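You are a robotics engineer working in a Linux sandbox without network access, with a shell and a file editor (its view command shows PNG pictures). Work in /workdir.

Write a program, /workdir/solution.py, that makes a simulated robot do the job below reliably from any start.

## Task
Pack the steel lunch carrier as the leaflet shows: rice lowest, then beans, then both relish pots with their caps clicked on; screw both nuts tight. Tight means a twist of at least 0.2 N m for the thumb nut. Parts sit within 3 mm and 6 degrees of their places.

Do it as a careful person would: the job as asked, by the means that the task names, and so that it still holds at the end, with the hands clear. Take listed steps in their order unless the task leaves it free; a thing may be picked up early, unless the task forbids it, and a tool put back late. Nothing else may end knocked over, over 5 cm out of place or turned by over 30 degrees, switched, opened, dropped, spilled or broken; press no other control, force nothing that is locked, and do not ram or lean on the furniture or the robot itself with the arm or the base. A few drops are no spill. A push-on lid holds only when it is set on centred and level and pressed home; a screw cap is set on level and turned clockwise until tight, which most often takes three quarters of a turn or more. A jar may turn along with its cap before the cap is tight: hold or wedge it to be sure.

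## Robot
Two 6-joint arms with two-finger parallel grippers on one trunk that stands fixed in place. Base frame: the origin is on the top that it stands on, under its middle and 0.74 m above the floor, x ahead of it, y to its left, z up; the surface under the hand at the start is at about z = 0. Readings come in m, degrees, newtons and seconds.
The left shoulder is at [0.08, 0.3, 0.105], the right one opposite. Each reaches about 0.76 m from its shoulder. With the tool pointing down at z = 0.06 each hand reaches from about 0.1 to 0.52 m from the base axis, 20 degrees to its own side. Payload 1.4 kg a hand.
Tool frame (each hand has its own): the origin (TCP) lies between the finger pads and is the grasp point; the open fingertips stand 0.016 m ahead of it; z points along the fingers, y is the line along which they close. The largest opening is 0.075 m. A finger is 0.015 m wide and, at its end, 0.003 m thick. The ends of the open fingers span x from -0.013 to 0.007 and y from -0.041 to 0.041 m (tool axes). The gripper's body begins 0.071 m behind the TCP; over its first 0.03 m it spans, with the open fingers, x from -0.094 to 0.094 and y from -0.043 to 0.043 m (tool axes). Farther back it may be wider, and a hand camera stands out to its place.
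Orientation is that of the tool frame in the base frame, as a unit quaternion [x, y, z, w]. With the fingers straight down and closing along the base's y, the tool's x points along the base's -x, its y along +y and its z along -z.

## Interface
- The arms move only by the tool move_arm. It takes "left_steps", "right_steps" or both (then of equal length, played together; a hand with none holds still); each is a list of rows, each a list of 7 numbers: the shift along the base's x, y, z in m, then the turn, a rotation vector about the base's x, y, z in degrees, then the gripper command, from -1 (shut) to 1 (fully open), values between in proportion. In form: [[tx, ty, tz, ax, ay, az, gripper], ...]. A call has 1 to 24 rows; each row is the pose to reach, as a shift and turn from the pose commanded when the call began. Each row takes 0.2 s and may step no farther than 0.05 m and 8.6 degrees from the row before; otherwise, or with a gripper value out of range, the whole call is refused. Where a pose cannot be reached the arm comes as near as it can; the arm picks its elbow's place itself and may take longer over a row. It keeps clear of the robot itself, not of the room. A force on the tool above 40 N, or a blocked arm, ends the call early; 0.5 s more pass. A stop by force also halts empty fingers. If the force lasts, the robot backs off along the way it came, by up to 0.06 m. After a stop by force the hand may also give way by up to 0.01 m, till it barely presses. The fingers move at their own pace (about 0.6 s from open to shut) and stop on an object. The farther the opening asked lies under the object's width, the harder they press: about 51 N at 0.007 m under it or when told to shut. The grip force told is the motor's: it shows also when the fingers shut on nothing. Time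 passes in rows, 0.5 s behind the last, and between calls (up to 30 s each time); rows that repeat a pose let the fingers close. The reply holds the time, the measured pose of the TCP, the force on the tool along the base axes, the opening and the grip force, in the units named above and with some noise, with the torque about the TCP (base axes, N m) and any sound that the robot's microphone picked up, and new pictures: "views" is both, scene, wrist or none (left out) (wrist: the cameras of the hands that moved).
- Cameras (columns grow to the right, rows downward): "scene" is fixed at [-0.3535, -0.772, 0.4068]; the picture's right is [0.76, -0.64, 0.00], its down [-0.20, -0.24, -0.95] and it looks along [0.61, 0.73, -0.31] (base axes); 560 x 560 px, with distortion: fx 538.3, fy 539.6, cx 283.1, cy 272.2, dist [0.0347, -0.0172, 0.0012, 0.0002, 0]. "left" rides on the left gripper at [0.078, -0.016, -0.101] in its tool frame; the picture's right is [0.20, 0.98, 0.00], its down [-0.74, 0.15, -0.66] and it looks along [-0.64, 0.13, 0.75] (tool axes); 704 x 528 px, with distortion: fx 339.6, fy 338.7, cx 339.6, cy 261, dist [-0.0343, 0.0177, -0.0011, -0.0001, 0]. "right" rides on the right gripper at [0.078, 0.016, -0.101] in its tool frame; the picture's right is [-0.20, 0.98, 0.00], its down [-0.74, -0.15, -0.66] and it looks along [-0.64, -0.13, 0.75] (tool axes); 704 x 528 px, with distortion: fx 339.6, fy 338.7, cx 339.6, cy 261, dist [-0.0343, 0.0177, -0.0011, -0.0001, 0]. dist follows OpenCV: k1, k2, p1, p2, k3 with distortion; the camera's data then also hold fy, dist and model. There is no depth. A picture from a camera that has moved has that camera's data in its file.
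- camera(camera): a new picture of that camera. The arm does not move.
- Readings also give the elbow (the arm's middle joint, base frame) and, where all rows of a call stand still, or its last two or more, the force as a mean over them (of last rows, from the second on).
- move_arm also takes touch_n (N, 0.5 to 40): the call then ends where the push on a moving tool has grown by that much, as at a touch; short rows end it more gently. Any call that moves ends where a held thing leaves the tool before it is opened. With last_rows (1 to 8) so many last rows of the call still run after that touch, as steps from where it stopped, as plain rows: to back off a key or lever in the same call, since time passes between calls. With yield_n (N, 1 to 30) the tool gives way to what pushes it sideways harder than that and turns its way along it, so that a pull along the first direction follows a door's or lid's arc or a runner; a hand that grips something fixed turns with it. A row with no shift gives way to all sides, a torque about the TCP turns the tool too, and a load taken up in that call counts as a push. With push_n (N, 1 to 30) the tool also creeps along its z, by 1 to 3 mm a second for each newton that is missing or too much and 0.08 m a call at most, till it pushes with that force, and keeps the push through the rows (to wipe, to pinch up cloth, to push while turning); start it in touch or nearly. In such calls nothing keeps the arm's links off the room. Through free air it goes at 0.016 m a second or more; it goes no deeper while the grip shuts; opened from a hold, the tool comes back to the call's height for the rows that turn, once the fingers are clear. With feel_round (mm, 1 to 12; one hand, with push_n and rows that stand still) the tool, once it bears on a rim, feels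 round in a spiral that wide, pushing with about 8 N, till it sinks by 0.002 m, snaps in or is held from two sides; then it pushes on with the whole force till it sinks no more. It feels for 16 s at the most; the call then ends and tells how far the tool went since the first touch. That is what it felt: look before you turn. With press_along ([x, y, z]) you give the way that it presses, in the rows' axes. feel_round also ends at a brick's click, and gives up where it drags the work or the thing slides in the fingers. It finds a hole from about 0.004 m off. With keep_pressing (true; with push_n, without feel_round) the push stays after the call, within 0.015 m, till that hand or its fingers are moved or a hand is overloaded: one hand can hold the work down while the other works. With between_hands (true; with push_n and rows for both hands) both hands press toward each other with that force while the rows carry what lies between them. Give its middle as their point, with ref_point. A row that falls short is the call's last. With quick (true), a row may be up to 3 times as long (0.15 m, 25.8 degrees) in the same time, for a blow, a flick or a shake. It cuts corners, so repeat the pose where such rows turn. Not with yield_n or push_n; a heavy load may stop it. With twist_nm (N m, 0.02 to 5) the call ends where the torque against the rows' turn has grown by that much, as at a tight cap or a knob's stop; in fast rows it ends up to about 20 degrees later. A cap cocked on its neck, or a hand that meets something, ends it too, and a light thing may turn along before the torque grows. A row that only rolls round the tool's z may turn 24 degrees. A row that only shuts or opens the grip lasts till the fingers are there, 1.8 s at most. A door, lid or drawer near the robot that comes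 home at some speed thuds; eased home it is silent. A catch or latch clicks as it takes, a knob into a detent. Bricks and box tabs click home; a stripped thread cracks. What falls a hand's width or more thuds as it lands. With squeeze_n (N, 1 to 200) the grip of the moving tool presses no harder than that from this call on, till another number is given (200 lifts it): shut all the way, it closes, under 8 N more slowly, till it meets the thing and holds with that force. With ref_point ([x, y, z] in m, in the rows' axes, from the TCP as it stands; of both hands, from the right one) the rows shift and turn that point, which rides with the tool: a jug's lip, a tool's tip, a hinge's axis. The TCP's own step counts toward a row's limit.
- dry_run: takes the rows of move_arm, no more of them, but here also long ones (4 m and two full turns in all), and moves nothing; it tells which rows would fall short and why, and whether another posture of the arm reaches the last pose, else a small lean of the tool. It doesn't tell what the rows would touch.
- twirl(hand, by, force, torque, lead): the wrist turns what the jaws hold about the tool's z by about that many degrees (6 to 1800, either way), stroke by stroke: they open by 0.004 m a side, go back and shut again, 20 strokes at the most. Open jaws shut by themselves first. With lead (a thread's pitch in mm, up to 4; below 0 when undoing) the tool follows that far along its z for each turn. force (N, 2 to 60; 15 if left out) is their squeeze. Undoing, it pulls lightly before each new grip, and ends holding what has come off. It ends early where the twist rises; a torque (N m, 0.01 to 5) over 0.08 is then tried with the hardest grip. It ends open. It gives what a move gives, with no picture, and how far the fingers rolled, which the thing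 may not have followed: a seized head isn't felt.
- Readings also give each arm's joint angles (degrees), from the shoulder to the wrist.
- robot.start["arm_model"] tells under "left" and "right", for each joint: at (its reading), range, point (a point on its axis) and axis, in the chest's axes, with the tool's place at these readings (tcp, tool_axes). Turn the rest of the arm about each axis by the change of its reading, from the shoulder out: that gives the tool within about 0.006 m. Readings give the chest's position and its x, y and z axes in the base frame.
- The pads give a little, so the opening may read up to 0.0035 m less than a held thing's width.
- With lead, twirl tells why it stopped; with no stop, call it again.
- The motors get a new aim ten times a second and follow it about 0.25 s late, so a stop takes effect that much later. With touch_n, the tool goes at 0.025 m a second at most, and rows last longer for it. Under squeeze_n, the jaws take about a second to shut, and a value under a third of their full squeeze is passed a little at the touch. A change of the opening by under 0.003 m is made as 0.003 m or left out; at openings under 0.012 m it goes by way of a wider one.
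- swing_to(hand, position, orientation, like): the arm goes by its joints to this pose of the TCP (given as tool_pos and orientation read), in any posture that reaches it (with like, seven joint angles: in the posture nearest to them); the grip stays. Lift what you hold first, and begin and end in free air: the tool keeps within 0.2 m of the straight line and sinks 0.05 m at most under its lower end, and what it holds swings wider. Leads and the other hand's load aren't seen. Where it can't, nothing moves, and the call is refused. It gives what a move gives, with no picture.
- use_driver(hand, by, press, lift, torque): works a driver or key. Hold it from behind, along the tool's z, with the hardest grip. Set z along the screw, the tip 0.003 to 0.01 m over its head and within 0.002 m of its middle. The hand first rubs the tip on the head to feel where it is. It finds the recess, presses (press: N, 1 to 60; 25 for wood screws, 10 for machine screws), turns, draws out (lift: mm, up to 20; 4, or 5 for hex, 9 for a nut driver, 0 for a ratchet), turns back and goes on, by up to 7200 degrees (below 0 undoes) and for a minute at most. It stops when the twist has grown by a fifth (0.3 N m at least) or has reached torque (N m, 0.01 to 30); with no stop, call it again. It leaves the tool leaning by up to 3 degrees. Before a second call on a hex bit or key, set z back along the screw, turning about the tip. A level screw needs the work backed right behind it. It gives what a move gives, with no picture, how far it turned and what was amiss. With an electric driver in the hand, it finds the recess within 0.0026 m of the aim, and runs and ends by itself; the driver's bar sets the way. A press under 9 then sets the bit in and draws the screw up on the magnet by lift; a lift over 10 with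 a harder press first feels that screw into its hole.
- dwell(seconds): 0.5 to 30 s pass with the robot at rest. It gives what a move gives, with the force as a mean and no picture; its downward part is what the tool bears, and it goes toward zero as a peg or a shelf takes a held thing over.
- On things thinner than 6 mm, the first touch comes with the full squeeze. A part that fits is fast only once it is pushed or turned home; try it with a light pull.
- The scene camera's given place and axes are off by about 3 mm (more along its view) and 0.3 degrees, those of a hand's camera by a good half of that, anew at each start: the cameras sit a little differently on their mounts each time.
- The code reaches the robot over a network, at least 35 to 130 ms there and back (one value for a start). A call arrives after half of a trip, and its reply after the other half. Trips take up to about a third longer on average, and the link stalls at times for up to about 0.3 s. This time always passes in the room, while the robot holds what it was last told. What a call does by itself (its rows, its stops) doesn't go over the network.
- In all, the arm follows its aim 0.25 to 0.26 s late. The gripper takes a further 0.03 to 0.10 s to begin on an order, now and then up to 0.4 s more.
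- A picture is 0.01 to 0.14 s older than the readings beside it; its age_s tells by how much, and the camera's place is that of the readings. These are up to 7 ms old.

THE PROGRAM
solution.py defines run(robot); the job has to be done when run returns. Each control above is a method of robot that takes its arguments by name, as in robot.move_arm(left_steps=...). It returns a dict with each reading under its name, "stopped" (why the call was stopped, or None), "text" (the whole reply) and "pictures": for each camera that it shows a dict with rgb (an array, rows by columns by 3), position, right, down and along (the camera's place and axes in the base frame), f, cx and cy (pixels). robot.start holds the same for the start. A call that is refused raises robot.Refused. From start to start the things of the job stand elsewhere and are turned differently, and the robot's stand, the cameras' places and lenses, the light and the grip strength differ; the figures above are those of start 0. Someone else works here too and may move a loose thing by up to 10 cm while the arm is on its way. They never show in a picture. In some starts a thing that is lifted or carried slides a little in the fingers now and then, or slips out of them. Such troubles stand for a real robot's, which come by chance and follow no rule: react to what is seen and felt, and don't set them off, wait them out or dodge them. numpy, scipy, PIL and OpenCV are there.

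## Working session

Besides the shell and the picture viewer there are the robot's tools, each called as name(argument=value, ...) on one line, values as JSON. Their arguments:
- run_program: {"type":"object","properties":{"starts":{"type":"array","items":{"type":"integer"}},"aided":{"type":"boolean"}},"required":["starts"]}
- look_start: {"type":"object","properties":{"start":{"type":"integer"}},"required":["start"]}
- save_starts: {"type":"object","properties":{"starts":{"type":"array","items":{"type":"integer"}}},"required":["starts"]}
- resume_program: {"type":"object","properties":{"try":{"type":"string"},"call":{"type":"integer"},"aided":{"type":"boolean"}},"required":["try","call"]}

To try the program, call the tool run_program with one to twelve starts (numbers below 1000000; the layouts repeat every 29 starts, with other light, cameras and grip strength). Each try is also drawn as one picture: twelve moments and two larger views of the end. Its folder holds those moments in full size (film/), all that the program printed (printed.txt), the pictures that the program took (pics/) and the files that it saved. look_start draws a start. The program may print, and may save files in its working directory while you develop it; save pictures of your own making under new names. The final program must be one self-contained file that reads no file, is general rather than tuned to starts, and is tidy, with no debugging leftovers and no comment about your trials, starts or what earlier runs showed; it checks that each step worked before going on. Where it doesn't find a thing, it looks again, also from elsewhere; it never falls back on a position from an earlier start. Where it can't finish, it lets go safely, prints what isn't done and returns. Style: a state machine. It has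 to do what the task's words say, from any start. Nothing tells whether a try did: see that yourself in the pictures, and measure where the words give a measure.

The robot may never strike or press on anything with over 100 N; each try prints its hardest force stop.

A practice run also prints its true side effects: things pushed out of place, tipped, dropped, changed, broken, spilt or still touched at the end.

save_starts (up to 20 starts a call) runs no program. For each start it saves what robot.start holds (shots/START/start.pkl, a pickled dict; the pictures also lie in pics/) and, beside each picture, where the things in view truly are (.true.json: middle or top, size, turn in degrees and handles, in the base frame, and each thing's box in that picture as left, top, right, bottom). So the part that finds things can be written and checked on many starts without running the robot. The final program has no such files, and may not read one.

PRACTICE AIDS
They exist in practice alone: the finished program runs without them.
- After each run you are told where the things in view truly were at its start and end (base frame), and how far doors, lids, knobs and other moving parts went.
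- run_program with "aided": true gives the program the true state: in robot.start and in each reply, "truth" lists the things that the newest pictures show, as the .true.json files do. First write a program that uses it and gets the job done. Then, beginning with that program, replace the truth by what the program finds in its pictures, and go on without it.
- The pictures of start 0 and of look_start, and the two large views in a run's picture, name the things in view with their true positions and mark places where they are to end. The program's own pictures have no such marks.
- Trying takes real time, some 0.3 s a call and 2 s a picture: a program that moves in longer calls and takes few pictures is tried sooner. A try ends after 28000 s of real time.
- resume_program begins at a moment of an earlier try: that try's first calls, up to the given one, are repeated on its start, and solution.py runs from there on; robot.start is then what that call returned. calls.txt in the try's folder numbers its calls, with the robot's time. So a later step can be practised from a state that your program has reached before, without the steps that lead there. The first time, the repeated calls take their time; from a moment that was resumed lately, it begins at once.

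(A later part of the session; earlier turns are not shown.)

```bash
cd /workdir/dev; cat src/g_grips.py src/h_hands.py
```

```text
# ---------------------------------------------------------------- choosing a grip

def pinch(point, yaw, pitch, floor):
    """The hand that pinches a part at point, with its fingertips at the height floor."""
    return hand_pose(point, yaw, pitch) @ pose((0, 0, (point[2] - floor - 16.5) / np.cos(pitch * DEG)))


@dataclass
class Grip:
    """Where and how a part is held: the opening before, the widths while held, its weight, and how far out the wrist may go."""

    spots: list
    floor: float
    pitches: tuple
    opening: float
    widths: tuple
    weight: float
    squeeze: float = 200.0
    lift: float = 30.0
    reach: float = np.inf

    def hands(self, pitches=()):
        return [pinch(point, yaw, pitch, self.floor) for pitch in pitches or self.pitches for point, yaw in self.spots]


def wall_spots(turns_, sides):
    """Places on a tin's rim, to the right (1) or left (-1) of its ears' line, turned this far round it."""
    return [(place(upright((0, 0, 41), side * turn), -side * Y * RIM_RADIUS), side * turn) for turn in turns_ for side in sides]


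def wall_grip(weight):
    """Held by its right wall, a tin leaves the frame in the camera's sight."""
    return Grip(wall_spots((12, -12, 24), (1,)), 36, (28, 34, 37), 18, (0.6, 6), weight)


GRIPS = {RICE: wall_grip(2.5), BEANS: wall_grip(2.5), RELISH: wall_grip(1.2),
         LID: Grip([(Z * 6.5, 0)], 2.2, (12, 20, 28, 35), 30, (13, 20), 0.5),
         POT: Grip([(Z * 12, 0)], 8, (0, 5, 35, 30, 40), 45, (33, 40), 0.3, squeeze=25),
         CAP: Grip([(Z * 5.5, 0)], 2, (8, 3, 32, 26), 45, (33, 40), 0.05, squeeze=20),
         BAR: Grip([((-7, 0, GRIP_HEIGHT), 0)], 27, (28, 20, 35), 28, (9, 16), 0.9),
         TOPPLED_BAR: Grip([((0, -26, 8), 90)], 1.5, (35, 27, 19), 72, (53, 62), 0.9, reach=345),
         NUT: Grip([(Z * 11, 0)], 4, (20, 16, 24, 12), 33, (21, 28), 0.1, squeeze=30),
         SPOON: Grip([(Z * 120, 0)], 110, (15, 8, 22), 18, (0.3, 12), 0.2, lift=45),
         FORK: Grip([(Z * 120, 0)], 110, (15, 22, 30, 8), 18, (0.3, 12), 0.2, lift=45)}


def spare_hands(part):
    """Hand poses that serve only to move a part that stands close to the arm's foot, or lies the wrong way round."""
    grip = replace(GRIPS[part], spots=wall_spots((12, -12, 45, -45), SIDES)) if part in TINS else GRIPS[part]
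    if part is TOPPLED_BAR:
        return [pinch(point, side * yaw, pitch, grip.floor) for pitch in (0, 12, 24, -12) for point, yaw in grip.spots for side in SIDES]
    hands = grip.hands((0, -12, -17, -22, -27))
    return hands + [shifted(hand, 4 * X) for hand in hands if part in (POT, CAP, NUT)]


def ease(arm, grip, T, obstacles, heights):
    """How far a hand pose, raised to these heights, keeps from the joints' limits, the robot's body and the obstacles."""
    least = 9.0
    for above in (raised(T, height) for height in heights):
        q = arm.solve(above)
        least = min(least, arm.chain.margin(q), grip.reach - norm(arm.wrist_offset(above)[:2]))
        if least < -6:
            return -np.inf
        gaps = [arm.clearance(above, opening, obstacles) for opening in (grip.opening, np.mean(grip.widths))]
        least = min(least, 0.6 * arm.room(q), 1.5 * min(gaps))
    return least - abs(q[5]) / 4


def turns(arm, part, T, hand, obstacles, heights=(0, 30)):
    """The turns that leave a part at pose T the same, each with its ease for this hand pose, the easiest first."""
    poses = [T @ upright((0, 0, 0), turn) for turn in np.arange(0, 360, part.period or 8)]
    rated = [(ease(arm, GRIPS[part], turned @ hand, obstacles, heights), turned) for turned in poses]
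    return sorted(rated, key=lambda option: -option[0])


def drawn_up(arm, part, T, hand, height):
    """The hand that holds a part this high above pose T; cutlery is turned in its hole as far as the joints need."""
    if part not in CUTLERY:
        return arm.eased(raised(T @ hand, height))
    poses = [raised(T @ upright((0, 0, 0), angle) @ hand, height) for angle in (0, 15, -15, 30, -30, 45, -45, 60, -60)]
    return next((above for above in poses if arm.margin(above) > 4), poses[0])


def suited_hands(arm, part, T, obstacles, heights):
    """The hand poses that suit a part's goal nearly as well as any does, the best first."""
    rated = [(min(turns(arm, part, T, hand, obstacles, heights)[0][0], 5.5), hand) for hand in GRIPS[part].hands()]
    rated.sort(key=lambda option: -option[0])
    say('  suited', [(round(e, 1), round(180 - tilt_of(h))) for e, h in rated[:5]])  #D
    return [hand for rating, hand in rated if rating > max(rated[0][0] - 1.5, -2)]


def first_grasp(arm, things, hands, obstacles, failed, least):
    """A thing, turned as it is to be taken, and the first of these hand poses with which the arm gets at it."""
    def fresh(T):
        return all(norm(between(T, old) * vec(1, 1, 1, 60, 60, 60)) > 6 for old in failed)

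    options = []
    for hand, thing in itertools.product(hands, things):
        rated = turns(arm, thing.part, thing.pose, hand, obstacles(thing), (0, 10 if thing.part in (POT, *CUTLERY) else 30))
        options += [(rating, thing, T, hand) for rating, T in rated if fresh(T @ hand)][:3]
        if any(option[0] > 5.5 for option in options):
            break
    options = sorted(options, key=lambda option: -option[0])[:8]
    for spare, (rating, thing, T, hand) in itertools.product((6, 2), options):
        if rating > least and arm.margin(T @ hand) > 0.7 and arm.allows(T @ hand, spare):
            say('  grasp', thing.part.name, rating, T[:3, 3], 'pitch', 180 - tilt_of(hand), 'yaw', wrap(heading((T @ hand)[:3, 1]) - 90))  #D
            thing.pose = T
            return thing, hand
    raise Trouble("no grip gets at it")


def widest_arc(arm, nut, hand, obstacles):
    """The first and last yaw of the longest clockwise stroke with this hand pose, for a nut that ends at this point."""
    def free(yaw):
        return ease(arm, GRIPS[NUT], upright(nut, yaw) @ hand, obstacles, (-1, 14)) > 2.5

    run = max([list(run) for usable, run in itertools.groupby(range(220, -140, -5), free) if usable], key=len, default=[])
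    if len(run) < 8:
        raise Trouble("the hand has no room to turn the nut")
    spare = max(len(run) - 25, 0) // 2
    return run[spare], run[-1 - spare]


# ---------------------------------------------------------------- handling things by sight

class Hands(World):
    """Takes, carries and sets things, each time after a close look that trims the arm."""

    CLOSE = leeway(1.5, 1.5, 0.5, 0.3)
    NEARING = (12, 9, 6, 4, 3, 2, 2)
    searches = 0

    def close_look(self, arm):
        view = self.look(arm)
        view.spread = self.CLOSE
        if arm.load:
            self.see_load(arm, view)
        return view

    @staticmethod
    def trim(arm, view):
        arm.trim = view.tool @ inverse(arm.chain.tool_pose(view.q))
        if arm.load:
            arm.load.pose = view.tool @ arm.hold

    def see_load(self, arm, view):
        """Fit how the load sits in the fingers; that it has slid is believed only where it fits clearly better so."""
        load, held, fits = arm.load, view.tool @ arm.hold, []
        load.outline = join(load.part.outline, *load.part.foot)
        pinched = place(inverse(arm.hold), (0, 0, 5))
        if load.part in CUTLERY:
            firm, slid = leeway(0.5, 0.7, 0.5, 0.3), leeway(1, 5, 6, 0.3)
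        else:
            firm, slid = leeway(0.7, 0.7, 0.7, 1.5), leeway(4, 4, 6, 4)
        for spread, bonus, along in ((firm, 0.06, 0), (slid, 0, 0), (slid, 0, -4), (slid, 0, 4))[:4 if load.part is BAR else 2]:
            load.expect(held @ pose(X * along), spread, pinched)
            fits.append((fit_alone(view, load, self.NEARING) + bonus, load.pose))
        if max(quality for quality, _ in fits) < load.part.least:
            for drop, tip in itertools.product((0, 5, 10), (-8, 0, 8)):
                load.expect(turned_about(view.tool[:3, 3], view.tool[:3, 1] * tip * DEG) @ raised(held, -drop), slid, pinched)
                fits.append((fit_alone(view, load, self.NEARING[1:]) - 0.05, load.pose))
        arm.hold_quality, load.pose = max(fits[:1] + [option for option in fits if option[0] > load.part.least], key=lambda option: option[0])
        arm.hold = inverse(view.tool) @ load.pose
        say('   load', [round(float(q), 2) for q, _ in fits[:2]], len(fits), between(held, load.pose) * D6, arm.width)  #D

    def see_loose(self, arm, thing):
        """Look at a standing thing from close by."""
        view = self.close_look(arm)
        thing.outline = thing.part.outline
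        standing = leeway(3, 0.1, 0.05, 8 if thing.part in CUTLERY else 2)
        thing.expect(thing.pose, standing if tilt_of(thing.pose) < 0.5 else leeway(4, 3, 4, 4))
        quality = fit([view], thing, self.NEARING)
        say('   loose', quality, between(thing.expected, thing.pose) * D6, view.slack * D6); drawn(view, [thing], f'p{arm.robot.n}')  #D
        if quality < 0.85 * thing.part.least or norm(view.slack[:3]) > 6:
            thing.pose = thing.expected
            raise Lost(f"the {thing.part.name} is not where it was")
        if thing.part in TINS:
            thing.pose, quality = by_its_ears(view, thing.pose)
            if quality < 0.35 or abs(thing.strain[5]) > 10 * DEG:
                raise Trouble(f"the ears of the {thing.part.name} are not where they were")
        self.trim(arm, view)
        for other in self.things:
            if other not in (thing, *self.packed, *self.strays) and other.part not in CUTLERY and norm(other.at - thing.at) < 170:
                probe = Thing(other.part, other.pose, leeway(3, 0.1, 0.05, 3))
                say('    nb', other.part.name, tally([view], probe)[1] / len(probe.outline), fit_alone(view, Thing(other.part, other.pose, probe.spread), self.NEARING[1:])) if tally([view], probe)[1] > 0.2 * len(probe.outline) else 0  #D
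                if tally([view], probe)[1] > 0.3 * len(probe.outline) and fit_alone(view, probe, self.NEARING[1:]) < 0.3:
                    self.strays.append(other)
                    raise Strayed(f"a {other.part.name} nearby is not where it was")

    def carrier(self, spread):
        """The frame with all that is packed in it, as one thing."""
        top = max(thing.at[2] for thing in self.packed if thing.part in (FRAME, *TINS))
        shown = [thing for thing in self.packed if thing.part is not LID or thing.at[2] > top]
        outline = join(*[moved(thing.outline, inverse(self.frame.pose) @ thing.pose) for thing in shown])
        return Thing(Part("carrier", outline), self.frame.pose, spread)

    def move_carrier(self, T):
        shift = T @ inverse(self.frame.pose)
        for thing in self.packed:
            thing.pose = tidy_pose(place(shift, thing.at), (shift @ thing.pose)[:3, :3])

    def see_carrier(self, arm, base):
        """Look at the carrier, then at the one thing in it that is to bear the load."""
        first, fits = self.close_look(arm), []
        for spread, needed in ((leeway(0.7, 0.05, 0.03, 0.2), 0), (leeway(4, 0.05, 0.03, 4), 0.12)):
            view, carrier = copy.copy(first), self.carrier(spread)
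            adjust([(view, carrier)], self.NEARING)
            hits, count = tally([view], carrier)
            fits.append(((hits + 5) / (count + 20) - needed, view, carrier))
            say('   carrier', fits[-1][0], count, between(self.frame.pose, carrier.pose)[[0, 1, 5]] * D6[[0, 1, 5]], view.slack * D6, chance(view, carrier))  #D
        quality, view, carrier = max(fits, key=lambda option: option[0])
        drawn(view, [carrier] + [arm.load] * bool(arm.load), f'p{arm.robot.n}')  #D
        if quality < 0.25 or norm(view.slack[:3]) > 7:
            raise CarrierLost("the carrier is not where it was")
        self.move_carrier(carrier.pose)
        base.expect(base.pose, leeway(0.5, 0.1, 0.03, 0.3))
        fit_alone(view, base, (4, 3, 2, 2))
        say('   base', between(base.expected, base.pose) * D6)  #D
        self.trim(arm, view)
        return view

    def find_carrier(self, arm):
        """Look for the carrier from the arm's own side, keeping a load upright."""
        pitch = 180 - tilt_of(arm.hold) if arm.load else 25
        side = np.sign(arm.chain.foot[1])
        for x, y in ((240, 190), (300, 160), (200, 230)):
            spot = vec(self.frame.at[0] * 0.3 + x * 0.7, self.frame.at[1] + side * y, 170)
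            try:
                view = self.look_from(arm, (spot, heading(self.frame.at - spot), pitch))
            except Lost:
                raise
            except Trouble:
                continue
            carrier = self.carrier(STANDING)
            shown = carrier.outline[view.unblocked(view.trace(carrier.outline, carrier.pose)[0])]
            view.blockers = [arm.load] if arm.load else []
            found = [Thing(Part("carrier", shown), T) for T, _ in
                     search([view], thinned(shown, 120), carrier.pose, 111, 3, np.arange(-20, 21, 4), most=3)]
            fits = [(fit_alone(view, seen, self.NEARING), seen) for seen in found]
            quality, carrier = max(fits, key=lambda option: option[0], default=(0, None))
            say('  find carrier', quality, carrier and between(self.frame.pose, carrier.pose) * D6); drawn(view, [carrier] * bool(carrier), f'p{arm.robot.n}')  #D
            if quality > 0.4 and tally([view], carrier)[0] > 60:
                return self.move_carrier(carrier.pose)
        raise CarrierLost("the carrier was not found")

    def take(self, arm, thing, hand):
        """Look at a thing from just above, and shut the fingers on it."""
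        grip = GRIPS[thing.part]
        goal = thing.pose @ hand
        arm.move(raised(goal, 12), goal, step=12)
        arm.settle(goal, 0.9)
        if norm(arm.miss(goal)) > 3:
            raise Trouble(f"the fingers do not get round the {thing.part.name}")
        arm.load, arm.widths, arm.hold = thing, grip.widths, inverse(hand)
        arm.grip(0, squeeze_n=grip.squeeze)
        say('  shut', arm.width, arm.reply[arm.side + '_finger_force'], between(goal, arm.pose) * D6)  #D
        arm.hold = pose(place(inverse(arm.pose), goal[:3, 3]) * vec(1, 0, 1)) @ inverse(hand)

    def lift(self, arm, goal):
        arm.force, arm.force_point = Z * GRIPS[arm.load.part].weight, place(arm.hold, Z * 15)
        arm.move(goal, step=10)
        self.close_look(arm)

    @staticmethod
    def let_go(arm):
        """Ease off, open, and get clear of what was held."""
        thing = arm.load
        arm.relax()
        thing.pose, thing.outline = arm.pose @ arm.hold, thing.part.outline
        arm.grip(GRIPS[thing.part].opening)
        arm.load = None
        arm.move(arm.leaned(raised(arm.pose, 25), 1), step=10)

    def stand(self, arm, spot, hand):
        """Stand the load, taken with this hand pose, at a free spot; one that hangs lower or askew is let down less far."""
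        thing = arm.load
        goal = spot @ hand
        goal = raised(goal, spot[2, 3] + thing.part.beads[:, 2].min() - place(goal @ arm.hold, thing.part.beads[:, :3])[:, 2].min())
        self.go(arm, drawn_up(arm, thing.part, goal @ arm.hold, inverse(arm.hold), GRIPS[thing.part].lift))
        arm.move(raised(goal, 4), step=12)
        arm.move(raised(goal, -3), step=3, touching=True)
        self.let_go(arm)
        thing.pose = upright((*thing.at[:2], spot[2, 3]), yaw_of(thing.pose))

    def free_spot(self, arm, thing, hands):
        """A free spot among the surveyed things where the arm gets at a thing with all these hand poses, turned for the first."""
        obstacles, grid = self.obstacles(thing), self.AREAS[arm.side][:3, 3] + box(range(-150, 151, 10), range(-150, 151, 10), (0,))
        yaws = range(0, thing.part.period or 1, 30)
        spots = [upright(point, heading(point - arm.chain.foot) + yaw) for point in grid for yaw in yaws
                 if cv2.pointPolygonTest(self.floors[arm], tuple(point[:2]), True) > thing.part.radius]
        planes = thing.part.planes[:-2]
        gaps = [(place(inverse(T), obstacles[:, :3]) @ planes[:, :3].T + planes[:, 3]).max(1).min() for T in spots]
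        roomy = [T for T, gap in zip(spots, gaps) if gap > min(14, max(gaps) - 1) and gap > 5]
        options = []
        for T in sorted(roomy, key=lambda T: abs(norm(T[:3, 3] - arm.chain.foot) - 220))[:30 * len(yaws)]:
            rated = [turns(arm, thing.part, T, hand, obstacles)[0] for hand in hands]
            options.append((min(rating for rating, _ in rated), rated[0][1]))
            if options[-1][0] > 7:
                break
        rating, spot = max(options, key=lambda option: option[0], default=(0, None))
        say('  spot', len(roomy), len(options), rating, spot is not None and spot[:3, 3])  #D
        if rating <= 0:
            raise Trouble(f"there is no free spot for the {thing.part.name}")
        return spot

    def looks(self, arm, point, viewpoints=()):
        """Pictures of a point from above, each from another side, and then from these viewpoints."""
        goals = []
        for turn in np.roll((0, 35, -35), -self.searches):
            poses = [hand_pose((*point[:2], BOARD_TOP), heading(point - arm.chain.foot) + turn, pitch) @ pose(-Z * 145)
                     for pitch in (0, 8, 16, 24, -8, 32, -16)]
            goals += [T for T in poses if arm.margin(T) > 2 and arm.room(arm.solve(T)) > 9][:1]
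        for goal in goals + [arm.leaned(hand_pose(*viewpoint)) for viewpoint in viewpoints]:
            try:
                self.go(arm, goal)
            except Trouble:
                continue
            yield self.look(arm)

    def best_seen(self, view, thing, around, reach):
        """What a picture shows best of this thing near the pose around, apart from all others; or None."""
        view.blockers = others = [other for other in self.things if other is not thing]
        parts = BARS if thing.part in BARS else [thing.part]
        found = [(quality, seen) for part in parts for quality, seen in spot_fallen(view, part, around, reach)
                 if all(norm(seen.at - other.at) > (60 if thing.part in TINS else 20) for other in others)]
        quality, seen = max(found, key=lambda option: option[0], default=(0, None))
        say('  seen', thing.part.name, quality, seen and (seen.at, yaw_of(seen.pose), tilt_of(seen.pose))); drawn(view, [seen] * bool(seen), f'p{view.chain.mount[1, 3]:.0f}_{self.left.robot.n}')  #D
        return seen if quality > thing.part.least else None

    def find(self, arm, thing):
        """Look for a thing that was moved or dropped, until a second picture from above bears a first one out."""
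        last = upright((*thing.at[:2], BOARD_TOP), yaw_of(thing.pose))
        for number, view in enumerate(self.looks(arm, thing.at, self.VIEWPOINTS[arm.side])):
            self.searches += 1
            guess = self.best_seen(view, thing, last, 120 if number < 3 else 200)
            found = guess and self.best_seen(next(self.looks(arm, guess.at), view), thing, upright((*guess.at[:2], BOARD_TOP)), 18)
            if found:
                thing.part, thing.outline = found.part, found.outline
                return thing.expect(found.pose, STANDING)
        raise Trouble(f"the {thing.part.name} was not found")
```

```bash
cd /workdir/dev; cat src/i_packer.py tail.txt
```

```text
# ---------------------------------------------------------------- the job

@dataclass(eq=False)
class Step:
    """One part to pack, at a spot on what an earlier step packed (or on the frame).

    It begins to fit in at the height entry above its spot, with the points given by tips,
    and is brought there at the height over. A step that tightens names the step that set its nut on.
    """

    name: str
    side: str
    part: Part
    spot: tuple
    entry: float = 0.0
    over: float = 0.0
    on: "Step" = None
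    tips: tuple = ((0, 0, 0),)
    tightens: "Step" = None
    thing: Thing = None
    done: bool = False


def leaflet():
    """The steps in the leaflet's order. One nut alone would lever the bar up, so both are run down before either is tightened."""
    def tin(part, level):
        z = PLATE_TOP + level * TIER
        return Step(part.name, "left", part, (0, 0, z), ROD_TOP - EAR_BOTTOM - z, ROD_TOP + 15 - z,
                    tips=[(side * ROD_X, 0, EAR_BOTTOM) for side in SIDES])

    def lid(step):
        return Step(f"lid of the {step.name}", "left", LID, (0, 0, LID_SEAT), 9, max(ROD_TOP + 15 - step.spot[2] - LID_SEAT, 30), step)

    rice, beans, relish = (tin(part, level) for level, part in enumerate(TINS))
    places = dict(zip(("left", "right"), SIDES))
    pots = [Step(f"{name} relish pot", "right", POT, (side * SEAT_X, 0, SEAT_TOP), 3, 55, relish) for name, side in places.items()]
    caps = [Step(f"cap of the {pot.name}", "right", CAP, (0, 0, CAP_SEAT), 7, 38, pot) for pot in pots]
    bar = Step(BAR.name, "right", BAR, (0, 0, BAR_SEAT), ROD_TOP - BAR_SEAT, 33, tips=[(side * ROD_X, 0, 0) for side in SIDES])
    nuts = [Step(f"{name} thumb nut", "right", NUT, (side * ROD_X, 0, THREAD_START), 7, 21) for name, side in places.items()]
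    twists = [Step(f"{word} of the {nut.name}", "right", NUT, (*nut.spot[:2], NUT_SEAT), tightens=nut)
              for word in ("tightening", "second tightening") for nut in nuts[::-1]]
    cutlery = [Step(part.name, "right", part, (side * SOCKET_X, SOCKET_Y, PLATE_TOP), SOCKET_TOP - PLATE_TOP, 70)
               for part, side in zip(CUTLERY, SIDES)]
    return [rice, lid(rice), beans, lid(beans), relish, *pots, *caps, lid(relish), bar, *nuts, *twists, *cutlery]


class Packer(Hands):
    """The state machine: each state does its part, checks it, and returns the next state."""

    RESTS = {"left": ((250, 290, 170), -10, 10), "right": ((240, -330, 195), -10, 15)}
    MOST_TROUBLES = 20
    SIDESTEPS = [(0, 0, 0)] * 2 + [rotation(Z * angle * DEG) @ X * 1.6 for angle in (0, 120, 240, 180, 300, 60)]
    NUT_GAP, NUDGE, HOLD_DOWN, TIGHT = 1.0, 4.0, 10.0, 0.35

    def __init__(self, robot):
        super().__init__(robot)
        self.robot, self.steps, self.step, self.arm = robot, leaflet(), None, self.right
        self.hand = self.gripped = self.origin = self.spot = np.eye(4)
        self.aside = self.arc = None
        self.troubles, self.jams, self.regrips, self.failed, self.idle_twists = 0, 0, 0, [], []

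    def run(self, state):
        while state:
            say('>', state.__name__, self.robot.n)  #D
            try:
                state = state()
            except Exception as trouble:
                say(__import__('traceback').format_exc()) if not isinstance(trouble, Trouble) else 0  #D
                state = self.recover(trouble, state)

    def recover(self, trouble, state):
        """The state that mends a trouble; a refused call or a fit that breaks down counts as one."""
        print(f"{self.step.name if self.step else 'survey'}: {trouble}")
        say('TROUBLE', trouble, self.robot.n)  #D
        self.troubles += 1
        if state in (self.give_up, self.finish):
            return self.finish if state == self.give_up else self.report
        if self.troubles > self.MOST_TROUBLES or state == self.look_round:
            return self.give_up
        if state == self.seek:
            return self.look_round
        if state == self.seek_carrier and not isinstance(trouble, Lost):
            return self.carry if self.arm.load else self.start_over
        if self.step is None:
            return self.survey_all
        mends = {Lost: self.seek, Strayed: self.seek_stray, CarrierLost: self.seek_carrier, Stuck: self.back_off}
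        if type(trouble) in mends:
            return mends[type(trouble)]
        if state in (self.pick, self.grasp_nut) and not self.arm.load:
            self.failed.append(self.step.thing.pose @ self.hand)
        if state in (self.carry, self.put_aside, self.right_bar):
            self.failed.append(self.origin @ self.hand)
        return self.start_over

    # ---- helpers

    @property
    def base(self):
        return self.step.on.thing if self.step.on else self.frame

    @property
    def seat(self):
        """The pose at which the step's thing is to end."""
        return self.base.pose @ self.spot

    def goal(self, height=0.0):
        """The hand's pose with the load this high above its seat; after a jam, a little to one side."""
        sidestep = self.SIDESTEPS[self.jams % len(self.SIDESTEPS)]
        return shifted(self.seat, Z * height + sidestep) @ inverse(self.arm.hold)

    def misses(self, height):
        return self.arm.miss(self.goal(height), place(self.arm.hold, self.step.tips))

    @property
    def standoff(self):
        """How high the load is above its seat."""
        return self.misses(0)[:, 2].mean()

    def near_seat(self, *but):
        """The obstacles round the step's seat."""
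        return self.obstacles(*but, {CAP: self.base, NUT: self.frame}.get(self.step.part))

    def at_seat(self, thing, within=12):
        return norm((thing.at - self.seat[:3, 3])[:2]) < within

    def sits(self, thing):
        standoff = (place(thing.pose, self.step.tips) - place(self.seat, self.step.tips))[:, 2].max()
        turn = norm(between(self.seat, thing.pose)[3:])
        return self.at_seat(thing, 3) and standoff < (1.5 if thing.part is NUT else 3) and turn < 6 * DEG

    def check_hold(self):
        """One picture cannot tell well how a small round part has slid, so that is gripped anew; each time more is put up with."""
        slide = between(self.gripped, self.arm.hold) / (1 + self.regrips / 2)
        unseen = self.step.part is not POT and self.arm.hold_quality < 0.35 / (1 + self.regrips)
        if self.step.part in (POT, CAP, NUT) and (unseen or norm(slide[:3]) > 1.8 or norm(slide[3:]) > 2.5 * DEG):
            self.regrips += 1
            raise Trouble(f"the {self.step.part.name} has slid in the fingers")

    def rest(self, arm):
        self.go(arm, arm.leaned(hand_pose(*self.RESTS[arm.side])))

    def see_packed(self):
        """Whether the step's thing shows at or just above its seat."""
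        thing, fits = self.step.thing, []
        last = thing.pose
        thing.pose, thing.outline = self.seat, thing.part.outline
        view = self.see_carrier(self.arm, self.base)
        if thing.part in (NUT, *CUTLERY):
            seated, astray = leeway(0.7, 1, 1, 3), leeway(1, 4, 4, 4)
        else:
            seated, astray = leeway(1.5, 1, 1, 0.3), leeway(4, 4, 4, 4)
        for height, spread, bonus in ((0, seated, 0.12), (0, astray, 0), (6, astray, 0)):
            thing.expect(raised(self.seat, height), spread)
            quality = fit_alone(view, thing, self.NEARING[1:])
            fits.append(((quality + bonus) * (bonus > 0 or thing.at[2] > self.seat[2, 3] - 1.5), thing.pose))
        quality, thing.pose = max(fits, key=lambda option: option[0])
        if thing.part in TINS:
            thing.pose, _ = by_its_ears(view, thing.pose)
        say('  PLACED', self.step.name, [round(float(q), 2) for q, _ in fits], between(self.seat, thing.pose) * D6, truth(self, thing)); drawn(view, [thing], f'q{self.robot.n}')  #D
        if quality < 0.4:
            thing.pose = last
        return quality >= 0.4

    # ---- states: the survey and the choice of a step

    def survey_all(self):
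        self.forget(self.troubles)
        self.survey_board()
        self.survey_frame(self.left)
        self.rest(self.left)
        self.go(self.right, self.right.leaned(hand_pose((380, -290, 190), 0, 15)))
        self.survey_tray()
        self.survey_frame(self.right)
        return self.next_step

    def next_step(self):
        checkpoint(self)  #D
        step = next((step for step in self.steps if not step.done), None)
        if step is None:
            return self.finish
        say('=====', step.name)  #D
        self.step, self.spot = step, pose(step.spot)
        self.troubles, self.jams, self.regrips, self.failed = 0, 0, 0, []
        if step.tightens:
            step.thing = step.tightens.thing
        return self.start_over

    def start_over(self):
        """Get the step's arm ready with an empty hand, and the other one out of its way."""
        arm = getattr(self, self.step.side)
        if arm is not self.arm:
            self.rest(self.arm)
        self.arm = arm
        if arm.load:
            return self.release if self.at_seat(arm.load) and self.standoff < 4 else self.put_back
        return self.grasp_nut if self.step.part is NUT and self.step.thing in self.packed else self.choose

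    # ---- states: taking a thing

    def choose(self):
        """Choose the thing and the grip; a thing that cannot be gripped well where it stands is moved first."""
        step, arm = self.step, self.arm
        things = [step.thing] if step.thing else [t for t in self.things if t.part is step.part and t not in self.packed]
        things.sort(key=lambda thing: norm(thing.at - self.seat[:3, 3]))
        part = things[0].part
        if part is TOPPLED_BAR:
            hands = GRIPS[part].hands()
        else:
            hands = suited_hands(arm, part, self.seat, self.near_seat(*things), (0, min(step.entry + 15, step.over)))
        nearest_first = sorted(things, key=lambda thing: norm(thing.at - arm.chain.foot))
        ways = [(things, hands)] + [([thing], spare_hands(part)) for thing in nearest_first if hands and part not in CUTLERY]
        for least, (choice, poses) in itertools.product((2.5, -2), ways):
            with contextlib.suppress(Trouble):
                thing, hand = first_grasp(arm, choice, poses, self.obstacles, self.failed, least)
                self.aside = None if poses is hands else self.free_spot(arm, thing, (hand, hands[0]))
                step.thing, self.hand = thing, hand
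                return self.pick
        self.failed.clear()
        raise Trouble(f"the {step.name} cannot be gripped")

    def pick(self):
        arm, thing, grip = self.arm, self.step.thing, GRIPS[self.step.thing.part]
        arm.opening = grip.opening
        self.go(arm, arm.eased(raised(thing.pose @ self.hand, 30)))
        self.see_loose(arm, thing)
        self.take(arm, thing, self.hand)
        self.gripped = arm.hold
        if self.at_seat(thing):
            self.lift(arm, raised(arm.pose, max(self.seat[2, 3] + self.step.entry + 12 - thing.at[2], 10)))
        else:
            self.origin = thing.pose
            self.lift(arm, drawn_up(arm, thing.part, arm.pose @ arm.hold, inverse(arm.hold), grip.lift))
        self.check_hold()
        if self.aside is not None:
            return self.put_aside
        return self.right_bar if thing.part is TOPPLED_BAR else self.carry

    def put_aside(self):
        self.stand(self.arm, self.aside, self.hand)
        return self.choose

    def right_bar(self):
        """Set a toppled bar down so nearly upright that it falls onto its foot, and see where it is then."""
        hand = ALMOST_UP @ self.hand
        self.stand(self.arm, self.free_spot(self.arm, self.arm.load, [hand]), hand)
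        return self.look_round

    def put_back(self):
        """Stand the load where it was taken, or else at a free spot, to grip it anew."""
        arm = self.arm
        if self.at_seat(arm.load):
            self.rise()
        rating, spot = turns(arm, arm.load.part, self.origin, self.hand, self.obstacles(arm.load))[0]
        if arm.load.part not in CUTLERY and (rating <= 0 or tilt_of(spot) > 3):
            spot = self.free_spot(arm, arm.load, [self.hand])
        self.stand(arm, spot, self.hand)
        return self.choose

    # ---- states: setting it in

    def carry(self):
        """Bring the load over its seat, turned the way that suits the arm best."""
        step, arm = self.step, self.arm
        seat, hand, obstacles = self.base.pose @ pose(step.spot), inverse(arm.hold), self.near_seat(step.thing)
        if step.part is NUT:
            self.arc = widest_arc(arm, seat[:3, 3] + Z * (NUT_SEAT - THREAD_START), hand, obstacles)
            rating, seat = 0, upright(seat[:3, 3], self.arc[0])
        else:
            rating, seat = turns(arm, step.part, seat, hand, obstacles, (0, min(step.entry + 15, step.over)))[0]
        say('  carry', rating)  #D
        if rating < -3:
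            raise Trouble(f"the {step.name} has slid in the fingers")
        self.spot = inverse(self.base.pose) @ seat
        self.go(arm, arm.leaned(self.goal(step.over)))
        self.see_carrier(arm, self.base)
        self.check_hold()
        return self.line_up

    def line_up(self):
        """Take a second look where that shows more, and settle just above where the load fits in."""
        step, arm = self.step, self.arm
        if step.part is BAR:
            above = self.goal(step.over)
            aside = 22 * above[:3, 1] * -np.sign(arm.chain.mount[1, 3]) + 20 * np.cross(Z, above[:3, 1])
            arm.move(above, arm.leaned(shifted(above, aside)), step=15)
            self.see_carrier(arm, self.base)
            arm.move(self.goal(step.over - 3), step=12)
        elif step.part in (*TINS, LID):
            arm.move(self.goal(step.entry + 12), step=15)
            self.see_carrier(arm, self.base)
        arm.move(self.goal(step.entry + 4), step=12)
        arm.settle(self.goal(step.entry + 4), 0.6, place(arm.hold, step.tips), 14)
        say('  set', self.misses(step.entry + 4).ravel())  #D
        if norm(self.misses(step.entry + 4)).max() > 3.5:
            raise Stuck(f"something is in the way of the {step.name}")
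        return self.lower

    def lower(self):
        """Let the load down and press it lightly home; the arm's lag tells where it stands on something."""
        step, arm = self.step, self.arm
        arm.heard = ""
        for number, height in enumerate(np.arange(step.entry - 12, 4, -16)):
            arm.move(self.goal(height), step=6 if number else 3, touching=True)
            say('  down', height, self.misses(height).ravel(), force(arm))  #D
            if self.misses(height)[:, 2].mean() > 6:
                raise Stuck(f"the {step.name} does not go in")
        arm.move(self.goal(-2), step=3, touching=True)
        say('  push', self.misses(0).ravel(), force(arm))  #D
        if self.standoff > (3.2 if step.part in (CAP, *CUTLERY) else 2):
            self.feel_in()
        for push in (4, 8):
            if self.standoff > 1.5:
                arm.press(-Z * push, place(arm.hold, Z * 8))
                say('  push', self.misses(0).ravel(), force(arm))  #D
        say('  down 0', self.misses(0).ravel(), force(arm))  #D
        if self.standoff > (1.8 + self.jams / 4 if step.part is NUT else 3.5):
            raise Stuck(f"the {step.name} does not go home")
        return {CAP: self.press_cap, NUT: self.run_nut_down}.get(step.part, self.release)

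    def feel_in(self):
        """Rub the load round a growing spiral, under a light push, until all its tips have sunk in."""
        arm, sunk = self.arm, self.standoff - 2.2 * len(self.step.tips)
        arm.force, arm.force_point = -Z * 2, place(arm.hold, Z * 8)
        for laps in np.arange(0, 3, 1 / 12).reshape(-1, 3):
            arm.move(*[shifted(self.goal(self.standoff), rotation(Z * lap * 360 * DEG) @ X * (1.5 + lap)) for lap in laps], touching=True)
            say('  feel', laps[-1], self.misses(0).ravel(), force(arm))  #D
            if self.standoff < max(sunk, 1):
                break

    def rise(self):
        """Draw the load straight up out of its seat."""
        arm = self.arm
        arm.force = Z * GRIPS[self.step.part].weight
        depth = self.step.entry - self.standoff
        if depth > -5:
            arm.move(raised(arm.pose, max(depth + 2, 0)), arm.leaned(raised(arm.pose, depth + 10), 1), step=8, touching=True)

    def back_off(self):
        self.rise()
        self.jams += 1
        return {2: self.seek_carrier, 0: self.put_back}.get(self.jams % len(self.SIDESTEPS), self.carry)

    def press_cap(self):
        """Press the cap harder and harder until it snaps on."""
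        arm = self.arm
        arm.grip(0, squeeze_n=45)
        for push in range(12, 40, 3):
            pressed = arm.press(-Z * push, place(arm.hold, Z * 8))
            say('  press', push, self.misses(0).ravel(), force(arm), arm.width)  #D
            if "snap" in arm.heard or not pressed:
                break
        arm.relax()
        return self.release

    def release(self):
        self.let_go(self.arm)
        if self.step.part in (POT, CAP):
            self.arm.move(self.arm.leaned(raised(self.arm.pose, self.step.over - 20), 1), step=15)
        return self.inspect

    def inspect(self):
        """See that the thing sits in its seat; one that does not is taken up again."""
        step, arm, thing = self.step, self.arm, self.step.thing
        shows = self.see_packed()
        if not (shows and self.sits(thing)):
            unwound = turned_about(thing.at, Z * 25 * DEG * np.sign(arm.q[5] * arm.chain.axes[0, 2]))
            self.go(arm, arm.leaned(unwound @ raised(arm.pose, 15)))
            if not (self.see_packed() or shows):
                raise Lost(f"the {step.part.name} does not show in its place")
        if step.part is NUT and thing not in self.packed:
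            self.packed.append(thing)
        if step.part is CAP and "snap" not in arm.heard:
            raise Trouble(f"the {step.name} has not clicked")
        if step.part is not CAP and not self.sits(thing):
            raise Trouble(f"the {step.part.name} does not sit in its place")
        play = (thing.at - self.seat[:3, 3]) * vec(1, 1, 0) * (step.part in (LID, POT))
        thing.pose = shifted(self.base.pose @ pose(self.spot[:3, 3]), play)
        if thing not in self.packed:
            self.packed.append(thing)
        step.done = True
        return self.next_step

    # ---- states: the nuts

    def grasp_nut(self):
        """Grip a nut that is on its rod, at the beginning of a stroke."""
        arm, nut = self.arm, self.step.thing
        self.hand = GRIPS[NUT].hands()[len(self.failed) % len(GRIPS[NUT].pitches)]
        self.arc = widest_arc(arm, place(self.frame.pose, (*self.step.spot[:2], NUT_SEAT)), self.hand, self.near_seat(nut))
        arm.opening = GRIPS[NUT].opening
        self.go(arm, arm.leaned(raised(upright(nut.at, self.arc[0]) @ self.hand, 25)))
        view = self.see_carrier(arm, self.frame)
        nut.expect(upright(nut.at, self.arc[0]), leeway(1, 0.5, 0.05, 0.05))
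        quality = fit_alone(view, nut, self.NEARING[2:])
        say('  nut', quality, between(nut.expected, nut.pose) * D6, self.arc)  #D
        if quality < 0.8 * NUT.least:
            raise CarrierLost("the nut does not show on its rod")
        self.take(arm, nut, self.hand)
        return self.tighten_nut if self.step.tightens else self.run_nut_down

    def stroke(self, axis, first, last, pace, **options):
        """Swing the hand round a nut's axis, by pace degrees a row; tells whether it ran without a stop by twist."""
        yaws = np.linspace(first, last, int(np.ceil(abs(last - first) / pace)) + 1)[1:]
        hands = [upright(axis, yaw) @ inverse(self.arm.hold) for yaw in (*yaws, last)]
        ran = self.arm.move(*hands, touching=not self.arm.opening, **options)
        if not ran and "torque" not in (self.arm.reply["stopped"] or ""):
            raise Trouble("the hand was stopped while it turned the nut")
        return ran

    def grip_anew(self, axis, yaw, squeeze):
        self.arm.grip(GRIPS[NUT].opening)
        self.stroke(axis, yaw, self.arc[0], 5.5)
        self.arm.grip(0, squeeze_n=squeeze)

    def run_nut_down(self):
        """Press the nut into its thread, and turn it down to just above the bar; two stops in one stroke mean that it is there."""
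        arm, (first, last) = self.arm, self.arc
        start = min(self.step.thing.at[2] - self.frame.at[2], THREAD_START)
        axis = np.r_[(arm.pose @ arm.hold)[:2, 3], self.frame.at[2] + start]
        degrees = max(start - NUT_SEAT - self.NUT_GAP, 0.1) / THREAD_LEAD * 360
        count = int(np.ceil(degrees / (first - last)))
        last = first - degrees / count
        say('  run down', self.arc, start, count)  #D
        self.spot = pose((*self.step.spot[:2], NUT_SEAT + self.NUT_GAP))
        for number in range(count):
            if number:
                self.grip_anew(axis, last, GRIPS[NUT].squeeze)
            arm.force = -Z * 3 * (number < 2)
            ran = self.stroke(axis, first, last, 5.5, twist_nm=0.2)
            if not ran:
                reached = last + np.clip(wrap(yaw_of(arm.pose @ arm.hold) - last), 5, first - last)
                ran = self.stroke(axis, reached, last, 3, twist_nm=0.2)
            say('   stroke', number, between(upright(axis, last), arm.pose @ arm.hold) * D6, arm.twist, arm.width) if number % 5 == 0 or not ran else 0  #D
            if not ran:
                break
            self.idle_twists.append(arm.twist)
            if arm.force.any():
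                arm.relax()
            axis[2] -= THREAD_LEAD * (first - last) / 360
        return self.release

    def tighten_nut(self):
        """Turn the nut by small steps until it bears the twist beyond the arm's own friction.

        A push on it keeps the carrier from turning along.
        """
        arm, (first, last) = self.arm, self.arc
        axis = np.r_[(arm.pose @ arm.hold)[:2, 3], self.step.thing.at[2]]
        friction = np.clip(np.median(self.idle_twists or [0]), 0.04, 0.2)
        yaws = np.arange(first, last - 1, -self.NUDGE)
        arm.grip(0, squeeze_n=200)
        for _ in range(int(4 * 360 / (first - last))):
            arm.press(-Z * self.HOLD_DOWN, place(arm.hold, Z * 8))
            for yaw, onward in zip(yaws, yaws[1:]):
                axis[2] = max(axis[2] - THREAD_LEAD * self.NUDGE / 360, self.seat[2, 3])
                ran = self.stroke(axis, yaw, onward, 3, twist_nm=self.TIGHT + 0.1)
                say('   twist', _, yaw, ran, between(upright(axis, onward), arm.pose @ arm.hold) * D6, arm.twist, force(arm))  #D
                if not ran or arm.twist - friction > self.TIGHT:
                    return self.release
            arm.relax()
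            self.grip_anew(axis, yaws[-1], 200)
        raise Trouble("the nut does not get tight")

    # ---- states: mending and ending

    def seek(self):
        """The step's thing was moved or has left the fingers; near its seat it may have fallen into it."""
        arm, thing = self.arm, self.step.thing
        thing.outline = thing.part.outline
        if arm.load:
            thing.pose, arm.load, arm.force = arm.pose @ arm.hold, None, np.zeros(3)
            arm.grip(GRIPS[thing.part].opening)
            arm.move(arm.leaned(raised(arm.pose, 25), 1), step=10)
        side = np.sign(arm.chain.foot[1])
        viewpoints = (self.goal(self.step.over + 15), hand_pose(self.frame.at + vec(0, side * 140, 205), -side * 75, 10))
        for viewpoint in viewpoints if self.at_seat(thing, 60) else ():
            self.go(arm, arm.leaned(viewpoint))
            if self.see_packed():
                return self.inspect
        return self.look_round

    def look_round(self):
        self.find(self.arm, self.step.thing)
        return self.start_over

    def seek_stray(self):
        self.find(self.arm, self.strays[-1])
        return self.start_over

    def seek_carrier(self):
        self.find_carrier(self.arm)
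        if self.arm.load:
            return self.carry
        if self.step.thing and self.step.thing not in self.packed:
            self.step.thing.pose = self.seat
        return self.start_over

    def give_up(self):
        """Set down what is in the hand."""
        if self.arm.load:
            if self.step.thing in self.packed or self.at_seat(self.arm.load) and self.standoff < self.step.entry:
                self.let_go(self.arm)
            else:
                self.put_back()
        return self.finish

    def finish(self):
        self.rest(self.arm)
        return self.report

    def report(self):
        missing = [step.name for step in self.steps if not step.done]
        print("Not done: " + ", ".join(missing) if missing else "The lunch carrier is packed.")
        say('END', missing)  #D


def run(robot):
    packer = Packer(robot)
    packer.run(packer.survey_all)
```

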